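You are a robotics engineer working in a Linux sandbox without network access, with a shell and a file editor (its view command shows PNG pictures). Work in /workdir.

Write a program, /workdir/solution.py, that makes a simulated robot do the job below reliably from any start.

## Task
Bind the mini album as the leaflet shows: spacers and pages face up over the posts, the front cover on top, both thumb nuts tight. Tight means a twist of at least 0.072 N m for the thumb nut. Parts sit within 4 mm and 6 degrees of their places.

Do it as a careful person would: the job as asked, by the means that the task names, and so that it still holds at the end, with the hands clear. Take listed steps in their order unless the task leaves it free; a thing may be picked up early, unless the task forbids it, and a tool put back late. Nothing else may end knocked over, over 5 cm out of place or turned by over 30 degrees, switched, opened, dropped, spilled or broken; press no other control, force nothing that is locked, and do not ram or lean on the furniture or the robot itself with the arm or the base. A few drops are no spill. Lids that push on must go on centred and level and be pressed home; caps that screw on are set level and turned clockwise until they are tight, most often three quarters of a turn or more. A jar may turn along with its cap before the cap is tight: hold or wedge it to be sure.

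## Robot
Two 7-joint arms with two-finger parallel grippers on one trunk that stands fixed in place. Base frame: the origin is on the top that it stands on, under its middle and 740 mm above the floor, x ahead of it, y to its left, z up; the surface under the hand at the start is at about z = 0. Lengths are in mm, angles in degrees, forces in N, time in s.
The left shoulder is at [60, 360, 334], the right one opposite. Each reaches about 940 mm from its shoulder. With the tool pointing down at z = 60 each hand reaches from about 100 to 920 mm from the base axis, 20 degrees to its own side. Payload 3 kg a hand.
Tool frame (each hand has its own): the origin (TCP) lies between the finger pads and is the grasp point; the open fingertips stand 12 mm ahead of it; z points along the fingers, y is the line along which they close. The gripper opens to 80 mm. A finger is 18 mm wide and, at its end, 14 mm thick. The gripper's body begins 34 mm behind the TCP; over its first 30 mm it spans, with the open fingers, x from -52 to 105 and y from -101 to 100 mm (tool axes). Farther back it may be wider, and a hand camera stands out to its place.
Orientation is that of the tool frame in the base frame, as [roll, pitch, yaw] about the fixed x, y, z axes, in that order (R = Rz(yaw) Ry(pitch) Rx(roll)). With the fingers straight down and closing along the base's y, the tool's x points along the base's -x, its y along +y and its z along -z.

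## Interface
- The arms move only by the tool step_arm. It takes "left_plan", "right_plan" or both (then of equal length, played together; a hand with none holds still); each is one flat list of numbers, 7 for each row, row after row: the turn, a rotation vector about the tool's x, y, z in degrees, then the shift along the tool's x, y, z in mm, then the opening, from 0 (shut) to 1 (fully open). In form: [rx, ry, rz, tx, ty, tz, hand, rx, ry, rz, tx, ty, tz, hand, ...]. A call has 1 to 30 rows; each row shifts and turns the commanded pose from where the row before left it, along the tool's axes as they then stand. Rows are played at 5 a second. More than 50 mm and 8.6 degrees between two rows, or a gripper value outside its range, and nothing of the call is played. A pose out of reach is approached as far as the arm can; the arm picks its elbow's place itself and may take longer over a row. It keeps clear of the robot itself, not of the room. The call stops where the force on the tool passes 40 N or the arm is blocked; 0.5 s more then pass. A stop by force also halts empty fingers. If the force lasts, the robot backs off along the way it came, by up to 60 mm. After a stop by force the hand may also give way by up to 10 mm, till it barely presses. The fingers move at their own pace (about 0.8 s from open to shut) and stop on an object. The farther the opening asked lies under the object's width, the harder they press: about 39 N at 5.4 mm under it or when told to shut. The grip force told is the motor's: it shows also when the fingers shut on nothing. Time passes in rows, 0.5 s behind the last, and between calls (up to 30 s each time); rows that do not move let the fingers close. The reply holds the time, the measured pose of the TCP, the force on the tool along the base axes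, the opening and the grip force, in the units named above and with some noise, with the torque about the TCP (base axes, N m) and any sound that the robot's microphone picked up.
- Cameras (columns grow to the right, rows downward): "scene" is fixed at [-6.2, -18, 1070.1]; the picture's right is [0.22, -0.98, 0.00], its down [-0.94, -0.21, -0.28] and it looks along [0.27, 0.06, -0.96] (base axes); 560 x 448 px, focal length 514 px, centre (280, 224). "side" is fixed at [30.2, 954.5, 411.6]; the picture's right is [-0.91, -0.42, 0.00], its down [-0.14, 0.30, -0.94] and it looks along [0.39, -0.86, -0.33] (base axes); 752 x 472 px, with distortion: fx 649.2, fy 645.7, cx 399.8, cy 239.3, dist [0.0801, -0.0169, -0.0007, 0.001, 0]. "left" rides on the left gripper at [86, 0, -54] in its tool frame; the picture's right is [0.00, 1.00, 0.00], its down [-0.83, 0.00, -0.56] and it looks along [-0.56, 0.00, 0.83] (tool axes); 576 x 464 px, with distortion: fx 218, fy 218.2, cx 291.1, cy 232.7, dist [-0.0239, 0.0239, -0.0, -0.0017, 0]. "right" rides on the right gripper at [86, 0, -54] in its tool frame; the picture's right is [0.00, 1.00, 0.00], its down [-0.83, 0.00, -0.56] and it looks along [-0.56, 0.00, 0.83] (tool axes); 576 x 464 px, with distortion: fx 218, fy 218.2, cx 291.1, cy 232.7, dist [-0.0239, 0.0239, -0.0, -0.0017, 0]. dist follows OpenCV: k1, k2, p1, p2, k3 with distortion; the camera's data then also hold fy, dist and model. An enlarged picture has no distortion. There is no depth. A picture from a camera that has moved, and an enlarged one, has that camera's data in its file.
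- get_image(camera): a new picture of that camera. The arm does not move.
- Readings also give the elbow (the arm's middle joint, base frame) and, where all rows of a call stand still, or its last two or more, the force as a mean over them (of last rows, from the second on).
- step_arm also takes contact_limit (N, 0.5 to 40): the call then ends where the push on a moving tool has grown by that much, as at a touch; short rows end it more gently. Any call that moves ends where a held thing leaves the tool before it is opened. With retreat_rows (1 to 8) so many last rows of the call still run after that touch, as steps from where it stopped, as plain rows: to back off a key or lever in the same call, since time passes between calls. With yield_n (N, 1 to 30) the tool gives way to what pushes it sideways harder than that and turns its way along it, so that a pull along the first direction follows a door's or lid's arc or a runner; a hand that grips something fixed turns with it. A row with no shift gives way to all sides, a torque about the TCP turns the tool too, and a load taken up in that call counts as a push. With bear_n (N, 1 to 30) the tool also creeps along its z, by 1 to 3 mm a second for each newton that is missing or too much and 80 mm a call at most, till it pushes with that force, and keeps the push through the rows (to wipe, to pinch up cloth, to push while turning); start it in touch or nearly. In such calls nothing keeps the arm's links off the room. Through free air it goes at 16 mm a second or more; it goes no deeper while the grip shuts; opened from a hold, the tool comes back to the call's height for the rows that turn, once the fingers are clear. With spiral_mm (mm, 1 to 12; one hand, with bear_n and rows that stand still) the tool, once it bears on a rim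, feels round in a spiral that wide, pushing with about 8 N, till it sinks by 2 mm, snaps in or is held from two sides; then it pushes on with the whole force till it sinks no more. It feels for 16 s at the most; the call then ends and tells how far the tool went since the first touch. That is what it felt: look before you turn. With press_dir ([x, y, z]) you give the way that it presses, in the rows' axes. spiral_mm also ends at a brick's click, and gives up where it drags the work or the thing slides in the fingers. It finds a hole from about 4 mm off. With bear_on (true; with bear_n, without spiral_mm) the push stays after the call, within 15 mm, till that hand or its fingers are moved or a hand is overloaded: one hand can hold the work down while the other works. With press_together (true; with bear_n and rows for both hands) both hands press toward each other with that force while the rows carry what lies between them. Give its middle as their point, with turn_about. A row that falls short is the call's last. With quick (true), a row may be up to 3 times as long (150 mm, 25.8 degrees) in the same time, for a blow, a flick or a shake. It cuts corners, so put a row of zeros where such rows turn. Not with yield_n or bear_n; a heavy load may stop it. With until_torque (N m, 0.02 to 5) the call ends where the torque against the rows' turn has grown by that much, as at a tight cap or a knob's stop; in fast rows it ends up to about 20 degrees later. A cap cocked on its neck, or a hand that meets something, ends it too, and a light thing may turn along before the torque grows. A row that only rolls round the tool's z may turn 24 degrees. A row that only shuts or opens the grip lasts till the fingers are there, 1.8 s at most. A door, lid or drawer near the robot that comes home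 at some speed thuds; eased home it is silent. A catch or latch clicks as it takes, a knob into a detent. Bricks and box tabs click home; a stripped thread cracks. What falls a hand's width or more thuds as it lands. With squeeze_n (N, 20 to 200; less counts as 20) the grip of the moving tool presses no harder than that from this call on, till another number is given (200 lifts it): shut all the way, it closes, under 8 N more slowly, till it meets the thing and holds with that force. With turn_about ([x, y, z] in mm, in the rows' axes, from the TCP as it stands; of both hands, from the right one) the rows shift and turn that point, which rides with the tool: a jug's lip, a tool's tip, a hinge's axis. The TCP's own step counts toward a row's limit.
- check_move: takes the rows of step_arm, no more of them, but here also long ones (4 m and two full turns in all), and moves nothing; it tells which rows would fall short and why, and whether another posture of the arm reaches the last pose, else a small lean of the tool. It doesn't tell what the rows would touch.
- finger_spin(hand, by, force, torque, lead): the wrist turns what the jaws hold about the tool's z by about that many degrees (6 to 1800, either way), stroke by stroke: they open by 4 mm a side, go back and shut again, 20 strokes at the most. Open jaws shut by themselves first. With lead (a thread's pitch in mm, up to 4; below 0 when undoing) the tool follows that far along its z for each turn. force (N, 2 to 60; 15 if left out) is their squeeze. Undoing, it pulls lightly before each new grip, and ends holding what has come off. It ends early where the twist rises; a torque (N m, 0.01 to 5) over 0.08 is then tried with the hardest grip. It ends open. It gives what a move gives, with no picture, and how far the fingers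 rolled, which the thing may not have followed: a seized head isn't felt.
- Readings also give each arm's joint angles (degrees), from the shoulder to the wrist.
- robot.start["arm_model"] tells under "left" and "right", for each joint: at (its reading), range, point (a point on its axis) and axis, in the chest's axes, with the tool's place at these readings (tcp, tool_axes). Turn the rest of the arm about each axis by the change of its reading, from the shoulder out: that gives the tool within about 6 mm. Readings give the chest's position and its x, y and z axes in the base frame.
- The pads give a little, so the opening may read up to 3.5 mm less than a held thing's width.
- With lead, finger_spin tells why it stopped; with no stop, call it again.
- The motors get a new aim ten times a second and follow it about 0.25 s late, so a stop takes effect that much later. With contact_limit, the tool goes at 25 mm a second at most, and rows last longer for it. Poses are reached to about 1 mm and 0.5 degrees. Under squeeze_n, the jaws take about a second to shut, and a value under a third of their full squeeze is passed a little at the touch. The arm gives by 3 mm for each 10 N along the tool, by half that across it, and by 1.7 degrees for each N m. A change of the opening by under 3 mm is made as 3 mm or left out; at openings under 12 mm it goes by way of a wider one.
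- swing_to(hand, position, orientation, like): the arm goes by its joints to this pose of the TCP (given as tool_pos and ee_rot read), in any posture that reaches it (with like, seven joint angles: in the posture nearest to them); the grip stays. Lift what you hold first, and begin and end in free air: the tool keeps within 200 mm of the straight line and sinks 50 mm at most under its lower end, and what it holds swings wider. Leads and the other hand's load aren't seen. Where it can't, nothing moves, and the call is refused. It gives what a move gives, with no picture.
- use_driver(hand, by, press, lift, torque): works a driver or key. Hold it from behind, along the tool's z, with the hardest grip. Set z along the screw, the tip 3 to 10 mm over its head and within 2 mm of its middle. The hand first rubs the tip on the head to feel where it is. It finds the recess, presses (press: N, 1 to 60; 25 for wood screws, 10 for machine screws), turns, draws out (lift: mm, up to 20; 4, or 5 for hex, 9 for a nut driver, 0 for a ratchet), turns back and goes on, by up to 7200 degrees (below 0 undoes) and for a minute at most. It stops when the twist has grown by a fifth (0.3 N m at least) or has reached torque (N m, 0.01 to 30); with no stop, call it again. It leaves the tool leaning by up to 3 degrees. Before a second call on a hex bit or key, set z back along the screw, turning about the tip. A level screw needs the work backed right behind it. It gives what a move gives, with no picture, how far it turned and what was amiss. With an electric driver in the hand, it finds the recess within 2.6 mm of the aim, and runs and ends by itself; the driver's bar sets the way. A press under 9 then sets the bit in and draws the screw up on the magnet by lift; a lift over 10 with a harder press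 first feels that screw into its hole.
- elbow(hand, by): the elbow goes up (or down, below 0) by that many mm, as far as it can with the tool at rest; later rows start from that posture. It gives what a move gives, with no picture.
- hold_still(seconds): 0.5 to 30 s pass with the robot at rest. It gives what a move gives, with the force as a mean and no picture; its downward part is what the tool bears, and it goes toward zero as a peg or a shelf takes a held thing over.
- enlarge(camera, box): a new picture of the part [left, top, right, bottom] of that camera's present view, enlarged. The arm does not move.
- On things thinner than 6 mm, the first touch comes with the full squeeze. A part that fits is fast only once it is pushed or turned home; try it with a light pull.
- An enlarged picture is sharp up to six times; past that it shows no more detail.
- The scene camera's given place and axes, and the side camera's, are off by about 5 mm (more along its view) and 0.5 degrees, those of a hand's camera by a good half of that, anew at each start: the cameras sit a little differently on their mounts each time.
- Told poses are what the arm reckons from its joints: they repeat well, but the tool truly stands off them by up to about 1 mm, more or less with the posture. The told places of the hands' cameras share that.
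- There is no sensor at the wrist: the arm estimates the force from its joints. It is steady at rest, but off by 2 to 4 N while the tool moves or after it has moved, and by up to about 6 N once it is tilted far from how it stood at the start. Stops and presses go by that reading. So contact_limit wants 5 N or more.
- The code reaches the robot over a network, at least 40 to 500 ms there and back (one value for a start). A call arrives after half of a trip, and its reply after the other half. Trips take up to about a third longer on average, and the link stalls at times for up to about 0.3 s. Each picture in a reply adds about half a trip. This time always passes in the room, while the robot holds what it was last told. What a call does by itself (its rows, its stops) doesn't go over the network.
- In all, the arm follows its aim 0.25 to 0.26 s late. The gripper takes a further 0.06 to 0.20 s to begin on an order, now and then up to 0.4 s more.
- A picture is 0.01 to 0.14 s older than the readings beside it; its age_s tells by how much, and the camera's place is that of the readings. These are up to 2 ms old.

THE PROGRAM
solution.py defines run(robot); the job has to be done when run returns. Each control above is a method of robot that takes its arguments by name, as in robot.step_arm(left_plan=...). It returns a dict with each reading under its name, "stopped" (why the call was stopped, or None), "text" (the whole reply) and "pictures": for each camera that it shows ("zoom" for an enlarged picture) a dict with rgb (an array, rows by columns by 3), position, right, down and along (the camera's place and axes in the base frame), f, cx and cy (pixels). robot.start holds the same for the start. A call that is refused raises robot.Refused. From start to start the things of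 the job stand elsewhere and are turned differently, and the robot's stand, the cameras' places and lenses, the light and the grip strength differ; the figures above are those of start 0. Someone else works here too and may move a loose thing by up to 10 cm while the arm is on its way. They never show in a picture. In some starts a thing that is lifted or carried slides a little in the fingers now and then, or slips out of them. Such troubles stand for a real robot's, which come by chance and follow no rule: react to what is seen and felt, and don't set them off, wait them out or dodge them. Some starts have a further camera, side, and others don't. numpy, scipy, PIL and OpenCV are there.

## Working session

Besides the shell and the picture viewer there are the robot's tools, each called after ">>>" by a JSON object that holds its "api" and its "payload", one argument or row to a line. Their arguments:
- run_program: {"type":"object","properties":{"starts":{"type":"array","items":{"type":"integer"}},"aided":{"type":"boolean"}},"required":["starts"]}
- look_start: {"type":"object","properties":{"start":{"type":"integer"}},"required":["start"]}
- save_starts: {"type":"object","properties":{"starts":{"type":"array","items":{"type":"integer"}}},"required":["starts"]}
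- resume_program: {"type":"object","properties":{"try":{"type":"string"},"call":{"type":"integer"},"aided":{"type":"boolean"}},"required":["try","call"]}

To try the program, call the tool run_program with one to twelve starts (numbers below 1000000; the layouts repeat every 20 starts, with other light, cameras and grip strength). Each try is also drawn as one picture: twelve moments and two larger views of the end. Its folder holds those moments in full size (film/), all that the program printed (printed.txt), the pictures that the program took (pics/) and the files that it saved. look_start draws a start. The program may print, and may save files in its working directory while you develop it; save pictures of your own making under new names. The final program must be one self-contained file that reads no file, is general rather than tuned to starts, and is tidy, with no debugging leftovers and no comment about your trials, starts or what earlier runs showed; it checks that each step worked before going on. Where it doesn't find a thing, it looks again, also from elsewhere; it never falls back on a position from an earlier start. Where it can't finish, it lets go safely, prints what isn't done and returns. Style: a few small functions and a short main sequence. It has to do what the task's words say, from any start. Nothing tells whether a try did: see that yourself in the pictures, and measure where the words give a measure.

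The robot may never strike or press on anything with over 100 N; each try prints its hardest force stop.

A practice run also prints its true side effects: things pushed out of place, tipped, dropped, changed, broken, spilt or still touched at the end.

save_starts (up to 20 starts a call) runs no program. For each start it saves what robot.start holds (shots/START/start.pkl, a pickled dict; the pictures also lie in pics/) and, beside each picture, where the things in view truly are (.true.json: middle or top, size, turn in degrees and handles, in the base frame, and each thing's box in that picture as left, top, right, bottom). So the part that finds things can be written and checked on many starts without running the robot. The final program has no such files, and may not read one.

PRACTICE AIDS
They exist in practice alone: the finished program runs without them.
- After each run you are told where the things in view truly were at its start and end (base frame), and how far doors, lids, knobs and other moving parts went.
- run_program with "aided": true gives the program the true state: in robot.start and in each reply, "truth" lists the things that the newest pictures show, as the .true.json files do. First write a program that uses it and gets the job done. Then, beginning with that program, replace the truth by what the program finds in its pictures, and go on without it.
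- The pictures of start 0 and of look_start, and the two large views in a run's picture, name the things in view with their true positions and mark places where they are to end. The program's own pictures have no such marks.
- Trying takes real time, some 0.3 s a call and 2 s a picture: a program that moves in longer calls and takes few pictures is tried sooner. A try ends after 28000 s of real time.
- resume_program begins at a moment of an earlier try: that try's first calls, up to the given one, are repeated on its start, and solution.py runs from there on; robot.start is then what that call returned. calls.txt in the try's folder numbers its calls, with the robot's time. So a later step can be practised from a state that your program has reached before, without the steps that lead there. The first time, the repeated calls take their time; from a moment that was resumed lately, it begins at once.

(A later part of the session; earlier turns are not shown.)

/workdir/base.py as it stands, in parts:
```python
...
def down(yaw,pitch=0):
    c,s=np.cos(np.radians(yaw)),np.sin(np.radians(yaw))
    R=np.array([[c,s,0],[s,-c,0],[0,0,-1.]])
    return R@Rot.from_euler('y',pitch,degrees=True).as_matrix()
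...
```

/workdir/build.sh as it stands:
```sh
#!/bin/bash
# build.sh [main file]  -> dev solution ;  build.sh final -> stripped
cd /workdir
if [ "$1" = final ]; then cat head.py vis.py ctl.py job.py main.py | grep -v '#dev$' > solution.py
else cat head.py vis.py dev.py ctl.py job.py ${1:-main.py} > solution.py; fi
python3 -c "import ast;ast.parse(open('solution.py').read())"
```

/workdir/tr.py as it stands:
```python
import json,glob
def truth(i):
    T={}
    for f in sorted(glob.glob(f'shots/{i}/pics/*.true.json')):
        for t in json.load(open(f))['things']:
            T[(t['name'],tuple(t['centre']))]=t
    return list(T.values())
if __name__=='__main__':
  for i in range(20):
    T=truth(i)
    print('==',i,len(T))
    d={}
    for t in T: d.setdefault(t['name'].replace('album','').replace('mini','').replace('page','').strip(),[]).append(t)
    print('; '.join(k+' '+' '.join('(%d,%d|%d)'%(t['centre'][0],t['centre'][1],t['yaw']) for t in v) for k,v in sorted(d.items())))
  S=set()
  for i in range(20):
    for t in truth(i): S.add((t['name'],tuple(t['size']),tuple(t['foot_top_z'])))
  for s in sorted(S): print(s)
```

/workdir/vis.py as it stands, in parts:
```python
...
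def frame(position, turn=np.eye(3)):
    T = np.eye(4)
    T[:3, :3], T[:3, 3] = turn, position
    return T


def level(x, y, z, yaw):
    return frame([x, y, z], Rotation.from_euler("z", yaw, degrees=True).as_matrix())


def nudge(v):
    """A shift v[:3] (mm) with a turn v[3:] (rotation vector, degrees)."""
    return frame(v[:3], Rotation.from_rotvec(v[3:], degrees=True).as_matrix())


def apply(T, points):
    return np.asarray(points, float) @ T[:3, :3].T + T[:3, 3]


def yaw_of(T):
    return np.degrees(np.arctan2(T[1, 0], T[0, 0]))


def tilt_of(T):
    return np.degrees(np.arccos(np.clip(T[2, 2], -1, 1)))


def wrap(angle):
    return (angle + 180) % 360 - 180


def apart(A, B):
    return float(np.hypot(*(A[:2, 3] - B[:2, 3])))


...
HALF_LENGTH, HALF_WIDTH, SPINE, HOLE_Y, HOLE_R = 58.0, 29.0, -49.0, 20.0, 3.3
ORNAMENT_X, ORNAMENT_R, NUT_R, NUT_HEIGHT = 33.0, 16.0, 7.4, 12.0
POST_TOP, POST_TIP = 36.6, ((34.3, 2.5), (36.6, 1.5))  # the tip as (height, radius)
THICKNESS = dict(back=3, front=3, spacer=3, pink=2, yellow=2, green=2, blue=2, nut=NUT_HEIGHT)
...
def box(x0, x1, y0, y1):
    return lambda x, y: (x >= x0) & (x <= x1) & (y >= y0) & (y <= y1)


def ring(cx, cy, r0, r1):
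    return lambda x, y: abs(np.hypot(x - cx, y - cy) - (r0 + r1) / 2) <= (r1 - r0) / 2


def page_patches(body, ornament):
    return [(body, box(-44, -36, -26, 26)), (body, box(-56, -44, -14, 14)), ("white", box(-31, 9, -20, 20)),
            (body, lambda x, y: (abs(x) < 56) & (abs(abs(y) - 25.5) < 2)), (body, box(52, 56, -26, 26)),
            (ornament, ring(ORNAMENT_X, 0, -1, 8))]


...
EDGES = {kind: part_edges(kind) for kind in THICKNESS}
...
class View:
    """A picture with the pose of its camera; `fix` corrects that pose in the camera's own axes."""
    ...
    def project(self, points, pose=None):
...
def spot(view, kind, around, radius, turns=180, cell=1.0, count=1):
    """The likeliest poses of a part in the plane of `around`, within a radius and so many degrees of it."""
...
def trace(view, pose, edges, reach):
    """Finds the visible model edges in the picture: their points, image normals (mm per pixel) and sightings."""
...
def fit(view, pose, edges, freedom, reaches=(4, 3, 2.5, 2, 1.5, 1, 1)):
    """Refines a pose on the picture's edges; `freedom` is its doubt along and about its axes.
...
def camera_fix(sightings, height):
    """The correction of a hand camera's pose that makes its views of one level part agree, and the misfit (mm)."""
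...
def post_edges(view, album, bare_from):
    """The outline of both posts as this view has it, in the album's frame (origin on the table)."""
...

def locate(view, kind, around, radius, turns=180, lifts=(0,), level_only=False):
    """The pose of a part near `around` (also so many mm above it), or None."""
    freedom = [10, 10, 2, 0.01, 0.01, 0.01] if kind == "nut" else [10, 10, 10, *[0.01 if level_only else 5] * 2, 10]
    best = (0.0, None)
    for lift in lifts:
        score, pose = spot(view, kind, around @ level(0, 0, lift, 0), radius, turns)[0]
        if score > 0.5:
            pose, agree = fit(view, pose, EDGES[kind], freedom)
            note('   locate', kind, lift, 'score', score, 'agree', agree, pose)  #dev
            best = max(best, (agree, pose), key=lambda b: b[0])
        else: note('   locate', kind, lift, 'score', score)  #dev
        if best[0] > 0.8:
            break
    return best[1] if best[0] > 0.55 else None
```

View /workdir/v/m.png

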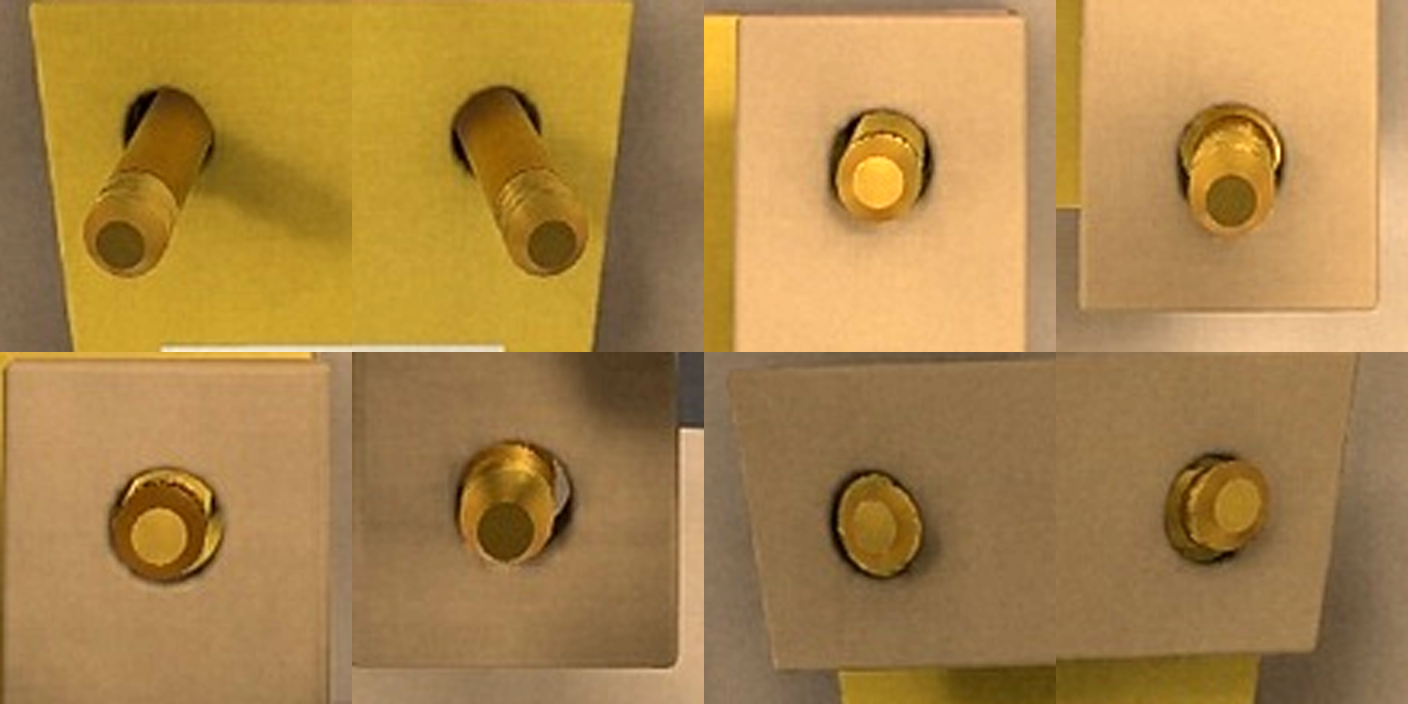

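```bash
cd /workdir && head -5 runs/007_start0/calls.txt; tail -2 runs/007_start0/calls.txt; ls runs/004_start0 runs/005_start0 | head -30; head -c 2500 runs/005_start0/printed.txt; echo; grep -n "check_move" -B3 -A12 runs/005_start0/solution.py | head -80; python3 tr.py | head -30
```

```text
1 1.8 s step_arm
2 2.9 s step_arm
3 4.5 s step_arm
4 4.6 s enlarge
5 34.7 s step_arm
177 265.5 s step_arm
178 265.6 s enlarge
runs/004_start0:
calls.txt
film
film.png
pics
printed.txt
solution.py

runs/005_start0:
calls.txt
film
film.png
pics
printed.txt
solution.py
top_back.pkl
top_back.png
top_blue.pkl
top_blue.png
top_cover.pkl
top_cover.png
top_green.pkl
top_green.png
top_nut.pkl
top_nut.png
top_pink.pkl
top_pink.png
top_spacer.pkl
top_spacer.png
top_yellow.pkl
CHK right [188, -280, 26] 180 20 row 2 (row 2: the arm would meet the robot's body; short by 24.0 mm and 1.0; NOPOST; it does with the tool turned by [-10.0, 11.0, 4.0] about the base axes)
CHK right [188, -280, 26] 180 28 row 2 (row 2: the arm would meet the robot's body; short by 13.0 mm and 0.0; NOPOST; it does with the tool turned by [-13.0, 0.0, 7.0] about the base axes)
CHK right [188, -280, 26] 180 35 every row is in reach
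CHK right [184, -243, 26] 180 20 every row is in reach
CHK right [184, -243, 26] 180 28 every row is in reach
CHK right [184, -243, 26] 180 35 every row is in reach
CHK right [210, -295, 26] 180 20 row 2 (row 2: the arm would meet the robot's body; short by 16.0 mm and 1.0; NOPOST; it does with the tool turned by [-10.0, 11.0, 4.0] about the base axes)
CHK right [210, -295, 26] 180 28 row 2 (row 2: joint 4 at its end (1 is at the shoulder); short by 18.0 mm and 0.0; NOPOST; it does with the tool turned by [-13.0, 0.0, 7.0] about the base axes)
CHK right [210, -295, 26] 180 35 every row is in reach
CHK right [255, -372, 26] 180 20 every row is in reach
CHK right [255, -372, 26] 180 28 every row is in reach
CHK right [255, -372, 26] 180 35 every row is in reach
CHK right [210, -45, 26] 180 20 every row is in reach
CHK right [210, -45, 26] 180 28 every row is in reach
CHK right [210, -45, 26] 180 35 every row is in reach
CHK right [288, -273, 20] 180 0 every row is in reach
CHK right [340, -372, 20] 180 0 every row is in reach
CHK right [294, -271, 20] 180 0 every row is in reach
CHK left [306, 357, 22] 90 0 every row is in reach
CHK left [309, 339, 22] 90 0 every row is in reach
CHK left [312, 429, 22] 90 0 every row is in reach
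CHK left [312, 231, 22] 90 0 every row is in reach
CHK left [210, 499, 22] 90 0 every row is in reach
CHK left [257, 465, 22] 90 0 every row is in reach
CHK left [273, 447, 22] 90 0 every row is in reach
CHK left [475, -222, 22] 90 0 row 6 (row 6: the arm would meet the other arm; short by 42.0 mm and 0.0; NOPOST; it does with the tool turned by [-15.0, 0.0, 0.0] about the base axes)
CHK left [440, -254, 22] 90 0 row 6 (row 6: the arm would meet the other arm; short by 98.0 mm and 0.0; NOPOST; it does with the tool turned by [-11.0, 11.0, 0.0] about the base axes)
left go [420. 500. 400.] -> [420.2 499.8 400.5] [-179.9, 0.0, -158.6] None [2.5, 0.4, -1.4] 80.1 0.2 [-24.2, -31.1, 2.5, 139.0, 1.5, 72.1, -1.1] None
CHK right [209, 350, 28] 0 -8 every row is in reach
CHK right [209, 350, 28] 0 -15 every row is in
42-        print(s.name,'swing',q,s['tool_pos'],s['joint angles'],s.b.last['stopped'])
43-    def chk(s,q,hd,pt=0,g=0.5):
44-        L,_,_=s.plan(q,hd,pt,g,100,20)
45:        t=s.r.check_move(**{s.name+'_plan':[float(x) for r in L for x in r]})['text']
46-        print('CHK',s.name,q,hd,pt,t.replace(s.name+' hand would fall short: ','').replace('no clear posture reaches the last pose from here','NOPOST').replace(' degrees','')[:200])
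47-class B:
48-    def __init__(s,robot): s.r=robot; s.last=robot.start; s.L=Hand(s,'left'); s.R=Hand(s,'right')
49-    def save(s,name,pic,r):
50-        pic=dict(pic,L=s.L.pose(),R=s.R.pose(),Lw=s.L['width'],Rw=s.R['width'],truth=r.get('truth'))
51-        pickle.dump(pic,open(name+'.pkl','wb')); cv2.imwrite(name+'.png',pic['rgb'][:,:,::-1])
52-    def zoom(s,name,cam,box):
53-        r=s.r.enlarge(camera=cam,box=[int(b) for b in box]); s.save(name,r['pictures']['zoom'],r); return r
54-    def img(s,name,cam):
55-        r=s.r.get_image(camera=cam); s.save(name,r['pictures'][cam],r); return r
56-    def truth(s,key=''):
57-        for t in s.r.get_image(camera='scene')['truth']:
== 0 16
back cover (359,105|173); blue (261,372|-85); front cover (432,-159|-80); green (457,420|-85); leaflet (650,108|-90); parts board (339,-206|-80) (360,385|-85); pink (365,336|-85); spacer strip (221,-115|-80) (230,-164|-80) (239,-213|-80) (247,-262|-80) (256,-312|-80); thumb nut (353,-284|100) (412,-274|100); yellow (331,-160|-80)
== 1 16
back cover (387,151|-127); blue (266,389|-87); front cover (445,-162|-91); green (464,430|-87); leaflet (649,94|-91); parts board (344,-190|-91) (365,399|-87); pink (368,350|-87); spacer strip (246,-79|-91) (245,-129|-91) (244,-179|-91) (244,-229|-91) (243,-279|-91); thumb nut (343,-270|89) (386,-255|-131); yellow (345,-144|-91)
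== 2 16
back cover (392,136|49); blue (267,386|-88); front cover (426,-161|-92); green (466,424|-88); leaflet (643,96|-91); parts board (367,394|-88) (325,-187|-92); pink (369,345|-88); spacer strip (229,-73|-92) (227,-123|-92) (225,-173|-92) (223,-223|-92) (221,-273|-92); thumb nut (321,-267|88) (398,-264|101); yellow (327,-141|-92)
== 3 16
back cover (351,61|68); blue (217,292|-79); front cover (467,-200|-87); green (408,359|-79); leaflet (642,41|-89); parts board (368,-234|-87) (315,315|-79); pink (324,267|-79); spacer strip (263,-129|-87) (266,-179|-87) (268,-229|-87) (270,-279|-87) (272,-329|-87); thumb nut (372,-314|93) (444,-326|1); yellow (366,-188|-87)
== 4 16
back cover (368,102|54); blue (260,366|-85); front cover (433,-199|-98); green (456,414|-85); leaflet (638,100|-90); parts board (330,-215|-98) (359,379|-85); pink (363,330|-85); spacer strip (246,-92|-98) (239,-142|-98) (232,-191|-98) (225,-241|-98) (218,-290|-98); thumb nut (319,-294|82) (379,-282|-147); yellow (336,-169|-98)
== 5 14
back cover (332,113|77); blue (209,408|-94); front cover (391,-158|-89); green (410,425|-94); leaflet (591,93|-89); pink (306,357|-94); spacer strip (189,-83|-89) (191,-133|-89) (192,-183|-89) (193,-233|-89) (194,-283|-89); thumb nut (294,-271|91) (371,-284|-79); yellow (291,-145|-89)
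== 6 16
back cover (293,118|3); blue (210,469|-87); front cover (402,-158|-100); green (409,508|-87); leaflet (585,210|-89); parts board (298,-171|-100) (310,478|-87); pink (312,429|-87); spacer strip (218,-45|-100) (210,-95|-100) (201,-144|-100) (193,-193|-100) (184,-243|-100); thumb nut (304,-256|66) (344,-260|80); yellow (306,-126|-100)
== 7 16
back cover (345,187|-154); blue (257,470|-97); front cover (415,-116|-92); green (459,475|-97); leaflet (593,76|-90); parts board (356,461|-97) (314,-142|-92); pink (350,413|-97); spacer strip (218,-28|-92) (216,-78|-92) (214,-128|-92) (212,-178|-92) (210,-228|-92); thumb nut (311,-222|88) (376,-215|27); yellow (316,-96|-92)
== 8 15
back cover (297,144|-123); blue (209,386|-91); front cover (391,-166|-92); green (410,412|-91); leaflet (583,115|-91); parts board (309,388|-91); pink (309,339|-91); spacer strip (194,-80|-92) (192,-130|-92) (191,-180|-92) (189,-230|-92) (188,-280|-92); thumb nut (288,-273|88) (348,-275|88); yellow (292,-147|-92)
== 9 15
back cover (388,68|44); blue (212,344|-91); front cover (425,-173|-93); green (412,371|-91); leaflet (643,27|-88); parts board (323,-198|-93); pink (311,297|-91); spacer strip (230,-82|-93) (227,-132|-93) (224,-182|-93) (221,-232|-93) (218,-282|-93); thumb nut (319,-277|87) (379,-281|87); yellow (326,-152|-93)
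== 10 16
back cover (367,133|-73); blue (234,385|-88); front cover (447,-136|-83); green (433,422|-88); leaflet (647,137|-91); parts board (352,-178|-83) (334,392|-88); pink (336,343|-88); spacer strip (239,-81|-83) (245,-130|-83) (251,-180|-83) (257,-230|-83) (263,-279|-83); thumb nut (361,-258|97) (421,-250|97); yellow (346,-132|-83)
== 11 16
back cover (380,27|-12); blue (264,345|-87); front cover (440,-254|-111); green (462,387|-87); leaflet (643,42|-91); parts board (336,-247|-111) (364,355|-87); pink (367,306|-87); spacer strip (282,-108|-111) (264,-155|-111) (246,-201|-111) (228,-248|-111) (210,-295|-111); thumb nut (330,-313|-55) (363,-343|69); yellow (352,-204|-111)
== 12 15
back cover (377,-4|-69); blue (257,346|-96); front cover (445,-234|-83); green (459,355|-96); leaflet (649,5|-90); parts board (350,-276|-83); pink (352,291|-96); spacer strip (237,-179|-83) (243,-228|-83) (249,-278|-83) (255,-328|-83) (261,-377|-83); thumb nut (359,-355|97) (419,-348|97); yellow (344,-230|-83)
== 13 16
back cover (406,167|141); blue (273,447|-90); front cover (416,-121|-85); green (473,477|-90); leaflet (643,150|-90); parts board (319,-160|-85) (373,451|-90); pink (373,402|-90); spacer strip (210,-58|-85) (214,-108|-85) (218,-158|-85) (223,-208|-85) (227,-258|-85); thumb nut (326,-239|95) (385,-234|95); yellow (315,-114|-85)
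== 14 16
back cover (400,5|108); blue (222,294|-101); front cover (443,-235|-85); green (424,285|-101); leaflet (637,8|-87); parts board (346,-274|-85) (321,279|-101); pink (312,231|-101); spacer strip (237,-173|-85) (241,-223|-85) (246,-273|-85) (250,-322|-85) (255,-372|-85); thumb nut (340,-372|137) (398,-367|163); yellow (342,-228|-85)
```

```bash
cd /workdir && mkdir -p old && cp vis.py ctl.py job.py main.py old/ && python3 - <<'E'
s=open('vis.py').read()
s=s.replace('''    return [(body, box(-44, -36, -26, 26)), (body, box(-56, -44, -14, 14)), ("white", box(-31, 9, -20, 20)),
            (body, lambda x, y: (abs(x) < 56) & (abs(abs(y) - 25.5) < 2)), (body, box(52, 56, -26, 26)),
            (ornament, ring(ORNAMENT_X, 0, -1, 8))]''','''    return [(body, box(-39, -35, -26, 26)), ("white", box(-31, 9, -20, 20)), (body, box(52, 56, -26, 26)),
            (body, box(-38, 56, 23.5, 27.5)), (body, box(-38, 56, -27.5, -23.5)), (ornament, ring(ORNAMENT_X, 0, -1, 8))]''')
i=s.index('def locate(')
s=s[:i]+'''def locate(view, kind, around, radius, turns=180, lifts=(0,), edges=None):
    """The pose of a part near `around` (or so many mm above it), tilted only if the picture says so; else None."""
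    edges, best = EDGES[kind] if edges is None else edges, (0.0, None)
    for lift in lifts:
        score, guess = spot(view, kind, around @ level(0, 0, lift, 0), radius, turns)[0]
        for tilt, doubt in ((0.01, 0.0), (8, 0.04)) if score > 0.4 else ():
            pose, agree = fit(view, guess, edges, [10, 10, 10, tilt, tilt, 0.01 if kind == "nut" else 10])
            note('   locate', kind, lift, 'score', score, 'agree', agree, pose)  #dev
            best = max(best, (agree - doubt, pose), key=lambda b: b[0])
        if score <= 0.4: note('   locate', kind, lift, 'score', score)  #dev
        if best[0] > 0.8:
            break
    return best[1] if best[0] > 0.55 else None
'''
open('vis.py','w').write(s)
E
cat > ctl.py <<'E'


# ---------------------------------------------------------------- moving

TIP = 12.0
CAMERA = frame([86, 0, -54], np.array([[0, -0.827, -0.562], [1, 0, 0], [0, -0.562, 0.827]]))


class Trouble(Exception):
    """A step did not go as it should."""


def tool(position, heading, pitch=0.0):
    """A downward tool pose, its camera toward `heading` and raised by `pitch`."""
    return level(*position, heading) @ nudge([0, 0, 0, 180, 0, 0]) @ nudge([0, 0, 0, 0, pitch, 0])


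def heading_of(T):
    return np.degrees(np.arctan2(T[0, 1], -T[1, 1]))


def raised(T, by):
    return level(0, 0, by, 0) @ T


def near(A, B, distance):
    miss = np.linalg.inv(A) @ B
    return np.linalg.norm(miss[:3, 3]) < distance and np.trace(miss[:3, :3]) > 2.998


class Link:
    """The robot and its newest readings."""

    def __init__(self, robot):
        self.robot, self.state = robot, robot.start
        self.n = 0  #dev

    def call(self, control, **arguments):
        try:
            reply = getattr(self.robot, control)(**arguments)
        except self.robot.Refused as refusal:
            raise Trouble(f"{control} was refused: {refusal}")
        if "left_tool_pos" in reply:
            self.state = reply
        logcall(self, control, arguments, reply)  #dev
        return reply


class Hand:
    def __init__(self, link, name):
        self.link, self.name, self.side = link, name, 1 if name == "left" else -1
        self.aim, self.opening = self.pose, min(1.0, self["width"] / 80)
        self.lens, self.fix = View(link.state["pictures"][name]), np.eye(4)

    def __getitem__(self, reading):
        return self.link.state[self.name + "_" + reading]

    @property
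    def pose(self):
        return frame(self["tool_pos"], Rotation.from_euler("xyz", self["ee_rot"], degrees=True).as_matrix())

    def bearing(self, T):
        return np.degrees(np.arctan2(T[1, 3] - 360 * self.side, T[0, 3] - 60))

    def wrist_at(self, T):
        """The last joint's angle in a usual posture at this pose."""
        return wrap(self.side * (heading_of(T) - 180 - self.bearing(T)) + 45) - 45

    def line(self, start, goal, step, degrees=8):
        """Poses along a straight line, turning the way round that the wrist allows."""
        turn = wrap(heading_of(goal) - heading_of(start))
        if abs(turn) > 20:
            wrist = self["joint angles"][6] + self.side * (turn - wrap(self.bearing(goal) - self.bearing(start)))
            turn += 360 * self.side * round((self.wrist_at(goal) - wrist) / 360)
        lean = Rotation.from_matrix((level(0, 0, 0, turn) @ start)[:3, :3].T @ goal[:3, :3]).as_rotvec(degrees=True)
        shift = goal[:3, 3] - start[:3, 3]
        count = int(max(1, np.ceil(np.linalg.norm(shift) / step), np.ceil((abs(turn) + np.linalg.norm(lean)) / degrees)))
        return [frame(start[:3, 3] + s * shift, (level(0, 0, 0, s * turn) @ start @ nudge([0, 0, 0, *(s * lean)]))[:3, :3])
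                for s in np.arange(1, count + 1) / count]

    def plan(self, poses):
        rows = [np.linalg.inv(a) @ b for a, b in zip([self.aim] + poses, poses)]
        return {self.name + "_plan": [float(x) for row in rows for x in (
            *Rotation.from_matrix(row[:3, :3]).as_rotvec(degrees=True), *row[:3, 3], self.opening)]}

    def follow(self, poses, **options):
        """Plays the poses; tells whether they ran to their end."""
        for i in range(0, len(poses), 30):
            if self.link.call("step_arm", **self.plan(poses[i:i + 30]), **options)["stopped"]:
                self.aim = self.pose
                return False
            self.aim = poses[i:i + 30][-1]
        return True

    def move(self, goal, step=40.0, width=None):
        """Moves through free air in a straight line."""
        self.opening = self.opening if width is None else width / 80
        for _ in range(2):
            if not self.follow(self.line(self.aim, goal, step)):
                raise Trouble(f"the {self.name} hand was stopped: {self.link.state['stopped']}")
            if near(goal, self.pose, 4):
                return
            self.aim = self.pose
        raise Trouble(f"the {self.name} hand cannot reach {np.round(goal[:3, 3])}")

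    def touch(self, goal, step=3.0, limit=7):
        """Moves gently until it meets something; tells whether it got all the way."""
        return self.follow(self.line(self.aim, goal, step), contact_limit=limit)

    def settle(self, goal, step=10.0, point=(0, 0, 0)):
        """Moves to a pose and takes out what the joints' friction leaves at a point of the tool."""
        self.move(goal, step)
        for _ in range(3):
            miss = apply(goal, point) - apply(self.pose, point)
            if np.hypot(*miss[:2]) < 0.4 and abs(miss[2]) < 0.6:
                break
            self.follow([frame(0.7 * miss) @ self.aim])

    def grip(self, width, squeeze=25):
        self.opening = width / 80
        self.follow([self.aim], squeeze_n=squeeze)

    def way(self, goal, height):
        """The corners of a path up to a safe height, across and down."""
        return [raised(T, max(0.0, height - T[2, 3])) for T in (self.aim, goal)] + [goal]

    def travel(self, goal, height, width=None):
        for i, corner in enumerate(self.way(goal, height)):
            if i == 1 or not near(corner, self.aim, 2):
                self.move(corner, width=width if i else None)

    def reaches(self, goal, height):
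        corners = [self.aim] + self.way(goal, height)
        poses = [T for a, b in zip(corners, corners[1:]) for T in self.line(a, b, 120, 25)]
        return "every row is in reach" in self.link.call("check_move", **self.plan(poses))["text"]

    def look(self, pose, half, margin=0.0):
        """A picture of the hand's camera, enlarged on a rectangle about a pose."""
        corners = [[x * (half[0] + margin), y * (half[1] + margin), 0] for x in (-1, 1) for y in (-1, 1)]
        px = self.lens.project(apply(pose, corners), self.pose @ CAMERA @ self.fix)
        size = np.array(self.lens.rgb.shape[1::-1])
        low = np.clip(px.min(0), 0, size - 100)
        window = [int(b) for b in (*low, *np.clip(px.max(0), low + 80, size))]
        return View(self.link.call("enlarge", camera=self.name, box=window)["pictures"]["zoom"], self.fix)
E
cat > dev.py <<'E'
import pickle as _p, time as _t  #dev
_LOG = []  #dev
def note(*a):  #dev
    def f(x):  #dev
        if isinstance(x, np.ndarray) and x.shape == (4, 4): return '[%.1f %.1f %.1f y%.1f t%.1f]' % (*x[:3, 3], yaw_of(x), tilt_of(x))  #dev
        if isinstance(x, (float, np.floating)): return '%.2f' % x  #dev
        if isinstance(x, np.ndarray): return str(np.round(x, 2).tolist())  #dev
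        return str(x)  #dev
    if not _LOG: _LOG.append(open('log.txt', 'w'))  #dev
    print(*map(f, a), file=_LOG[0], flush=True)  #dev
def logcall(self, control, arguments, reply):  #dev
    self.n += 1  #dev
    h = 'left' if 'left_plan' in arguments or arguments.get('hand') == 'left' or arguments.get('camera') == 'left' else 'right'  #dev
    extra = [l for l in reply['text'].split('\n') if not l.startswith(('left_', 'right_', 'chest', 'time')) and 'joints allow' not in l and 'of its own' not in l]  #dev
    note('#%d' % self.n, control, h[0].upper(), {k: v for k, v in arguments.items() if k not in ('left_plan', 'right_plan', 'hand', 'camera', 'box', 'like', 'position', 'orientation')} or '', *([reply[h + k] for k in ('_tool_pos', '_force', '_width', '_finger_force')] + [reply[h + '_ft_torque'][2], [round(a) for a in reply[h + '_joint angles']]] if h + '_tool_pos' in reply and control not in ('enlarge', 'get_image', 'check_move') else []), *extra)  #dev
    if 'truth' in reply and reply['pictures']: self.truth = reply['truth']  #dev
    for p in reply.get('pictures', {}).values(): cv2.imwrite('c%03d.jpg' % self.n, p['rgb'][:, :, ::-1], [1, 95]); _p.dump({k: v for k, v in p.items() if k != 'rgb'}, open('c%03d.pkl' % self.n, 'wb'))  #dev
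def keep(job, label):  #dev
    d = {k: v for k, v in job.__dict__.items() if k not in ('link', 'left', 'right')}  #dev
    hands = [dict(aim=h.aim, opening=h.opening, fix=h.fix, lens={k: v for k, v in h.lens.picture.items() if k != 'rgb'}) for h in (job.left, job.right)]  #dev
    _p.dump((job.link.n, d, hands), open('state_%03d.pkl' % job.link.n, 'wb'))  #dev
    note('=====', label, 'call', job.link.n)  #dev
def restore(robot, blob):  #dev
    n, d, hands = _p.loads(bytes.fromhex(blob))  #dev
    job = Job.__new__(Job); job.__dict__.update(d); job.link = Link(robot); job.link.n = n  #dev
    if 'left_tool_pos' not in robot.start: job.link.call('hold_still', seconds=0.5)  #dev
    job.link.state = dict(job.link.state, pictures={k: dict(h['lens'], rgb=np.zeros((464, 576, 3), np.uint8)) for k, h in zip(('left', 'right'), hands)})  #dev
    job.left, job.right = Hand(job.link, 'left'), Hand(job.link, 'right')  #dev
    for h, s in zip((job.left, job.right), hands): h.aim, h.opening, h.fix = s['aim'], s['opening'], s['fix']  #dev
    return job  #dev
E
cat > job.py <<'E'


# ---------------------------------------------------------------- the job

LAYERS = ("spacer", "pink", "spacer", "yellow", "spacer", "green", "spacer", "blue", "spacer", "front")
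RAILS, BOARD = 14.0, 6.0  # heights of what the parts lie on
SHOULDER = 29.3  # where a post's thread ends on its shaft
SQUARE = -90.0  # the album's turn for working on it
LOOKOUTS = ((420, 340), (420, 70), (420, -200))
HALF = dict(spacer=(9, HALF_WIDTH), nut=(8, 8))


def half_of(kind):
    return HALF.get(kind, (HALF_LENGTH, HALF_WIDTH))


def holes_of(kind):
    return np.array([0 if kind in HALF else SPINE, 0, 0])


def rest_height(kind):
    return dict(back=0, nut=BOARD).get(kind, RAILS) + THICKNESS[kind]


def seat_of(kind, underside):
    """A layer's pose on the posts, in the album's frame."""
    return level(SPINE - holes_of(kind)[0], 0, underside + THICKNESS[kind], 0)


def grasps_of(kind, part):
    """Ways to take a part, best first: (hand, tool pose in the part's frame, width gripped)."""
    free = max(0.0, min(3.0, part[2, 3] - THICKNESS[kind] - BOARD - 2))
    tips = -THICKNESS[kind] - free - 0.3

    def over(x, tips, heading, pitch):
        return tool([x, 0, tips + TIP * np.cos(np.radians(pitch)) + 9 * abs(np.sin(np.radians(pitch)))], heading, pitch)

    if kind == "spacer":
        headings = sorted((90, -90), key=lambda h: abs(wrap(yaw_of(part) + h - 180)))
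        return [(hand, over(0, tips + 0.5 * (free > 0), h, pitch), 18) for hand in ("right", "left") for h in headings
                for pitch in ((35, 0) if free else (0, 20))]
    edges = [(hand, over(x, tips, 180, 0), 58) for hand in ("left", "right") for x in (-15, -30, 10)]
    disc = [("right", over(ORNAMENT_X, -0.2, 90, pitch), 32) for pitch in (0, -4, -8)]
    return edges[:3] + disc * (kind == "blue") + edges[3:]


class Job:
    def __init__(self, robot):
        self.link = Link(robot)
        self.left, self.right = Hand(self.link, "left"), Hand(self.link, "right")
        self.places = {}  # where the parts were last seen
        self.stack = ["back"]
        self.album = None  # the pose of the back cover's underside

    @property
    def height(self):
        return sum(THICKNESS[kind] for kind in self.stack)

    def park(self, hand):
        goal = tool([420, 500, 400], 200) if hand is self.left else tool([350, -470, 300], 180)
        if not near(goal, hand.aim, 5):
            hand.travel(goal, 120)

    def use(self, name):
        self.park(self.right if name == "left" else self.left)
        return self.left if name == "left" else self.right

    def overview(self, hand, x, y):
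        hand.travel(tool([x, y, 230], 180, 34), 150, width=80)
        middle = level(x - 90, y, 0, 0)
        return hand.look(middle, (190, 290)), middle

    def survey(self):
        """Looks down on both boards and notes where the parts lie."""
        for hand in (self.left, self.right):
            hand.move(frame([min(0, 420 - hand.aim[0, 3]), 0, max(0, 280 - hand.aim[2, 3])]) @ hand.aim, width=80)
        scored = {}
        for hand, y, kinds in ((self.left, 310, ("pink", "green", "blue", "back")),
                               (self.right, -170, ("spacer", "nut", "yellow", "front", "back"))):
            view, middle = self.overview(hand, 420, y)
            for kind in kinds:
                found = spot(view, kind, raised(middle, rest_height(kind)), 300, cell=1.5, count=dict(spacer=5, nut=2).get(kind, 1))
                note('survey', kind, *[x for f in found for x in f])  #dev
                if kind not in scored or found[0][0] > scored[kind][0][0]:
                    scored[kind] = found
        self.places = {kind: sorted((T for score, T in found if score > 0.6), key=lambda T: -T[1, 3]) for kind, found in scored.items()}
        back = self.places["back"][0]
        self.album = level(*back[:2, 3], 0, yaw_of(back))

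    def calibrate(self, hand):
        sightings, back = [], raised(self.album, 3)
        for turn, pitch in ((0, 30), (60, 0), (120, 0)):
            hand.travel(tool([*back[:2, 3], 80], 180 - hand.side * turn, pitch), 80)
            view = hand.look(back, half_of("back"), 15)
            back = locate(view, "back", level(*back[:2, 3], 3, yaw_of(back)), 25, 16, (0, -7, 7))
            if back is None:
                raise Trouble("the back cover is not where it was")
            sightings.append((view, back))
            hand.fix, misfit = camera_fix(sightings, 3)
            back = view.told @ hand.fix @ np.linalg.inv(view.pose) @ back
        note('fix', hand.name, hand.fix[:3, 3], misfit, back)  #dev
        self.album = level(*back[:2, 3], 0, yaw_of(back))

    def see_album(self, hand):
        """Finds the album by its top page, then its posts."""
        count = max(i for i, kind in enumerate(self.stack) if kind != "spacer") + 1
        kind = self.stack[count - 1]
        seat = level(0, 0, sum(THICKNESS[k] for k in self.stack[:count]), 0)
        edges = EDGES[kind][EDGES[kind][:, 0] > (-39 if count < len(self.stack) else -99)]
        view = hand.look(self.album @ seat, half_of(kind), 18)
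        page = locate(view, kind, self.album @ seat, 20, 16, edges=edges)
        if page is None:
            raise Trouble("the album is not where it was")
        spine = level(*apply(page, holes_of(kind))[:2], np.clip(page[2, 3] - seat[2, 3], -1, 1), yaw_of(page))
        edges = post_edges(view, spine @ level(-SPINE, 0, 0, 0), self.height) - [SPINE, 0, 0, 0, 0, 0, 0]
        posts, agree = fit(view, spine, edges, [1, 1, 0.01, 0.01, 0.01, 2], (1.5, 1, 0.7))
        self.album = posts @ level(-SPINE, 0, 0, 0)
        note('  posts', agree, np.linalg.inv(spine) @ posts, 'album', self.album)  #dev

    def square_album(self, hand):
        """Turns the album by its posts so that both hands can work on it."""
        def hold(album, heading):
            return album @ tool([SPINE, 0, self.height + 25], heading)

        goal = level(*self.album[:2, 3], 0, SQUARE)
        heading = min((0, 180), key=lambda h: max(abs(hand.wrist_at(hold(T, h)) + 45) for T in (self.album, goal)))
        hand.travel(raised(hold(self.album, heading), 50), 80, width=66)
        self.see_album(hand)
        hand.move(hold(self.album, heading), 10)
        hand.grip(0)
        hand.move(raised(hand.aim, 3))
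        hand.move(raised(hold(goal, heading), 3), 15)
        hand.move(hold(goal, heading), 2)
        hand.grip(62)
        hand.move(raised(hand.aim, 45))
        self.album = goal

    def choose(self, kind, part):
        for name, grasp, width in grasps_of(kind, part):
            hand = self.use(name)
            if hand.reaches(part @ grasp, 90):
                return hand, grasp, width
        raise Trouble(f"no hand reaches the {kind}")

    def pick(self, kind):
        part = self.places[kind][0]
        hand, grasp, width = self.choose(kind, part)
        hand.travel(raised(part @ grasp, 40), 90, width=width + 18)
        seen = locate(hand.look(part, half_of(kind), 18), kind, part, 20, 16)
        if seen is None:
            raise Trouble(f"the {kind} is not where it was")
        part = self.places[kind][0] = seen
        hand.move(raised(part @ grasp, 12))
        hand.settle(part @ grasp, 5)
        hand.grip(0)
        if abs(hand["width"] - width + 1) > 2.5:
            raise Trouble(f"the {kind} is not in the fingers")
        held = np.linalg.inv(hand.pose) @ part
        hand.move(raised(hand.aim, 40), 15)
        return hand, held

    def in_hand(self, hand, kind, held):
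        view = hand.look(hand.pose @ held, half_of(kind), 10)
        part = locate(view, kind, hand.pose @ held, 10, 12)
        if part is None:
            raise Trouble(f"the {kind} is not seen in the fingers")
        note('  in hand change', np.linalg.inv(hand.pose @ held) @ part)  #dev
        return np.linalg.inv(hand.pose) @ part

    def thread(self, hand, kind, held):
        """Lowers a held layer over the posts and lets go."""
        if kind == "spacer" and abs(wrap(yaw_of(hand.aim @ held) - yaw_of(self.album))) > 90:
            held = held @ level(0, 0, 0, 180)

        def over(underside):
            return self.album @ seat_of(kind, underside) @ np.linalg.inv(held)

        above = over(max(POST_TOP + 20, self.height + 55))
        hand.travel(frame(-55 * level(0, 0, 0, heading_of(above))[:3, 0]) @ above, 65)
        self.see_album(hand)
        hand.move(over(POST_TOP + 5), 20)
        held = self.in_hand(hand, kind, held)
        hand.settle(over(POST_TOP + 2.5), point=apply(held, holes_of(kind)))
        top = raised(hand.aim, SHOULDER + 1.5 - POST_TOP - 2.5)
        reach = (apply(np.linalg.inv(held), [[-9, 0, TIP], [9, 0, TIP]])[:, 2].min() + THICKNESS[kind])
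        end = self.height + (0.5 - reach if kind == "spacer" else 0.5 if kind == "front" else 1.5)
        if not hand.touch(top, 2):
            raise Trouble(f"the {kind} does not go onto the posts")
        corners = [[0, 0]] + [1.3 * np.array([np.cos(a), np.sin(a)]) for a in np.radians(160 * np.arange(8))] + [[0, 0]]
        s = np.arange(1, 28) / 27
        star = np.column_stack([np.interp(9 * s, range(10), c) for c in np.transpose(corners)] + [-4 * s])
        hand.follow([frame(v) @ top for v in star])
        self.in_hand(hand, kind, held)  #dev
        hand.touch(raised(top, end - SHOULDER - 1.5), 4)
        hand.grip(hand["width"] + 13)
        hand.move(raised(hand.aim, 55), 20)

    def seated(self, hand, kind):
        seat = self.album @ seat_of(kind, self.height)
        part = locate(hand.look(seat, half_of(kind), 18), kind, seat, 15, 12, (0, SHOULDER - self.height))
        if part is not None: note('  seated', np.linalg.inv(seat) @ part)  #dev
        return part is not None and apart(part, seat) < 4 and abs(apply(part, holes_of(kind))[2] - seat[2, 3]) < 2

    def add(self, kind):
        keep(self, kind)  #dev
        hand, held = self.pick(kind)
        self.thread(hand, kind, held)
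        if not self.seated(hand, kind):
            raise Trouble(f"the {kind} is not seated")
        self.places[kind].pop(0)
        self.stack.append(kind)
E
cat > main.py <<'E'


def run(robot):
    job = Job(robot)
    try:
        job.survey()
        job.calibrate(job.use("left"))
        job.calibrate(job.use("right"))
        job.square_album(job.right)
        for kind in LAYERS:
            job.add(kind)
        keep(job, 'nuts')  #dev
    except Trouble as t:
        print(t, job.stack)
    job.park(job.left); job.park(job.right)
E
cat > mkres.py <<'E'
#!/usr/bin/env python3
# mkres.py run call body.py : builds solution.py whose run() restores the Job and calls go(job) of body.py
import sys,os
blob=open('runs/%s/state_%03d.pkl'%(sys.argv[1],int(sys.argv[2])),'rb').read().hex()
open('_res.py','w').write('\n\n'+open(sys.argv[3]).read()+'\n\ndef run(robot):\n    go(restore(robot, %r))\n'%blob)
os.system('./build.sh _res.py')
E
./build.sh && echo ok
```

```text
ok
```

>>> {"api": "run_program", "payload": {
  "starts": [0,5,6]
}}

```text
start 0: the program ran to its end; ended at 129 s after 49 calls; force stops 0; side effects: album spacer0 is still touched; picture: runs/008_start0/film.png
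truly, at the start (base frame, mm): album back cover middle [359.0, 105.0, 18.0], turned 173.0 degrees; spacer strip middle [221.0, -115.0, 16.0], turned -80.0 degrees; pink album page middle [365.0, 336.0, 17.0], turned -85.0 degrees; spacer strip middle [230.0, -164.0, 16.0], turned -80.0 degrees; yellow album page middle [331.0, -160.0, 17.0], turned -80.0 degrees; spacer strip middle [239.0, -213.0, 16.0], turned -80.0 degrees; green album page middle [457.0, 420.0, 17.0], turned -85.0 degrees; spacer strip middle [247.0, -262.0, 16.0], turned -80.0 degrees; blue album page middle [261.0, 372.0, 17.0], turned -85.0 degrees; spacer strip middle [256.0, -312.0, 16.0], turned -80.0 degrees; album front cover middle [432.0, -159.0, 16.0], turned -80.0 degrees; thumb nut middle [353.0, -284.0, 12.0], turned 100.0 degrees; thumb nut middle [412.0, -274.0, 12.0], turned 100.0 degrees; mini album leaflet middle [650.0, 108.0, 133.0], turned -90.0 degrees; mini album parts board middle [339.0, -206.0, 7.0], turned -80.0 degrees; mini album parts board middle [360.0, 385.0, 7.0], turned -85.0 degrees
truly, at the end (base frame, mm): album back cover middle [361.0, 106.0, 18.0], turned -90.0 degrees; spacer strip middle [358.0, -469.0, 293.0], turned -89.0 degrees; pink album page middle [365.0, 336.0, 17.0], turned -85.0 degrees; spacer strip middle [230.0, -164.0, 16.0], turned -80.0 degrees; yellow album page middle [331.0, -160.0, 17.0], turned -80.0 degrees; spacer strip middle [239.0, -213.0, 16.0], turned -80.0 degrees; green album page middle [457.0, 420.0, 17.0], turned -85.0 degrees; spacer strip middle [247.0, -262.0, 16.0], turned -80.0 degrees; blue album page middle [261.0, 372.0, 17.0], turned -85.0 degrees; spacer strip middle [256.0, -312.0, 16.0], turned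 -80.0 degrees; album front cover middle [432.0, -159.0, 16.0], turned -80.0 degrees; thumb nut middle [353.0, -284.0, 12.0], turned 100.0 degrees; thumb nut middle [412.0, -274.0, 12.0], turned 100.0 degrees; mini album parts board middle [339.0, -206.0, 7.0], turned -80.0 degrees; mini album parts board middle [360.0, 385.0, 7.0], turned -85.0 degrees
the spacer does not go onto the posts ['back']

start 5: the program ran to its end; ended at 279 s after 131 calls; force stops 0; side effects: album yellow is still touched; picture: runs/008_start5/film.png
truly, at the start (base frame, mm): album back cover middle [332.0, 113.0, 18.0], turned 77.0 degrees; spacer strip middle [189.0, -83.0, 16.0], turned -89.0 degrees; pink album page middle [306.0, 357.0, 17.0], turned -94.0 degrees; spacer strip middle [191.0, -133.0, 16.0], turned -89.0 degrees; yellow album page middle [291.0, -145.0, 17.0], turned -89.0 degrees; spacer strip middle [192.0, -183.0, 16.0], turned -89.0 degrees; green album page middle [410.0, 425.0, 17.0], turned -94.0 degrees; spacer strip middle [193.0, -233.0, 16.0], turned -89.0 degrees; blue album page middle [209.0, 408.0, 17.0], turned -94.0 degrees; spacer strip middle [194.0, -283.0, 16.0], turned -89.0 degrees; album front cover middle [391.0, -158.0, 16.0], turned -89.0 degrees; thumb nut middle [294.0, -271.0, 12.0], turned 91.0 degrees; thumb nut middle [371.0, -284.0, 12.0], turned -79.0 degrees; mini album leaflet middle [591.0, 93.0, 133.0], turned -89.0 degrees
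truly, at the end (base frame, mm): album back cover middle [331.0, 115.0, 18.0], turned -91.0 degrees; spacer strip middle [332.0, 164.0, 4.0], turned -92.0 degrees; pink album page middle [331.0, 110.0, 8.0], turned -91.0 degrees; spacer strip middle [332.0, 164.0, 9.0], turned -92.0 degrees; yellow album page middle [438.0, 505.0, 395.0], turned 20.0 degrees; spacer strip middle [192.0, -183.0, 16.0], turned -89.0 degrees; green album page middle [410.0, 425.0, 17.0], turned -94.0 degrees; spacer strip middle [193.0, -233.0, 16.0], turned -89.0 degrees; blue album page middle [209.0, 408.0, 17.0], turned -94.0 degrees; spacer strip middle [194.0, -283.0, 16.0], turned -89.0 degrees; album front cover middle [391.0, -158.0, 16.0], turned -89.0 degrees; thumb nut middle [294.0, -271.0, 12.0], turned 91.0 degrees; thumb nut middle [371.0, -284.0, 12.0], turned -79.0 degrees; mini album parts board middle [292.0, -191.0, 7.0], turned -89.0 degrees; mini album parts board middle [309.0, 406.0, 7.0], turned -94.0 degrees
the album is not where it was ['back', 'spacer', 'pink', 'spacer']

start 6: the program ran to its end; ended at 280 s after 131 calls; force stops 0; side effects: album yellow is still touched; picture: runs/008_start6/film.png
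truly, at the start (base frame, mm): album back cover middle [293.0, 118.0, 18.0], turned 3.0 degrees; spacer strip middle [218.0, -45.0, 16.0], turned -100.0 degrees; pink album page middle [312.0, 429.0, 17.0], turned -87.0 degrees; spacer strip middle [210.0, -95.0, 16.0], turned -100.0 degrees; yellow album page middle [306.0, -126.0, 17.0], turned -100.0 degrees; spacer strip middle [201.0, -144.0, 16.0], turned -100.0 degrees; green album page middle [409.0, 508.0, 17.0], turned -87.0 degrees; spacer strip middle [193.0, -193.0, 16.0], turned -100.0 degrees; blue album page middle [210.0, 469.0, 17.0], turned -87.0 degrees; spacer strip middle [184.0, -243.0, 16.0], turned -100.0 degrees; album front cover middle [402.0, -158.0, 16.0], turned -100.0 degrees; thumb nut middle [304.0, -256.0, 12.0], turned 66.0 degrees; thumb nut middle [344.0, -260.0, 12.0], turned 80.0 degrees; mini album leaflet middle [585.0, 210.0, 133.0], turned -89.0 degrees; mini album parts board middle [298.0, -171.0, 7.0], turned -100.0 degrees; mini album parts board middle [310.0, 478.0, 7.0], turned -87.0 degrees
truly, at the end (base frame, mm): album back cover middle [292.0, 123.0, 18.0], turned -90.0 degrees; spacer strip middle [291.0, 172.0, 4.0], turned -89.0 degrees; pink album page middle [292.0, 119.0, 8.0], turned -89.0 degrees; spacer strip middle [292.0, 172.0, 9.0], turned -89.0 degrees; yellow album page middle [439.0, 506.0, 392.0], turned 20.0 degrees; spacer strip middle [201.0, -144.0, 16.0], turned -100.0 degrees; green album page middle [409.0, 508.0, 17.0], turned -87.0 degrees; spacer strip middle [193.0, -193.0, 16.0], turned -100.0 degrees; blue album page middle [210.0, 469.0, 17.0], turned -87.0 degrees; spacer strip middle [184.0, -243.0, 16.0], turned -100.0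 degrees; album front cover middle [402.0, -158.0, 16.0], turned -100.0 degrees; thumb nut middle [304.0, -256.0, 12.0], turned 66.0 degrees; thumb nut middle [344.0, -260.0, 12.0], turned 80.0 degrees; mini album parts board middle [310.0, 478.0, 7.0], turned -87.0 degrees; mini album parts board middle [298.0, -171.0, 7.0], turned -100.0 degrees
the yellow does not go onto the posts ['back', 'spacer', 'pink', 'spacer']
```

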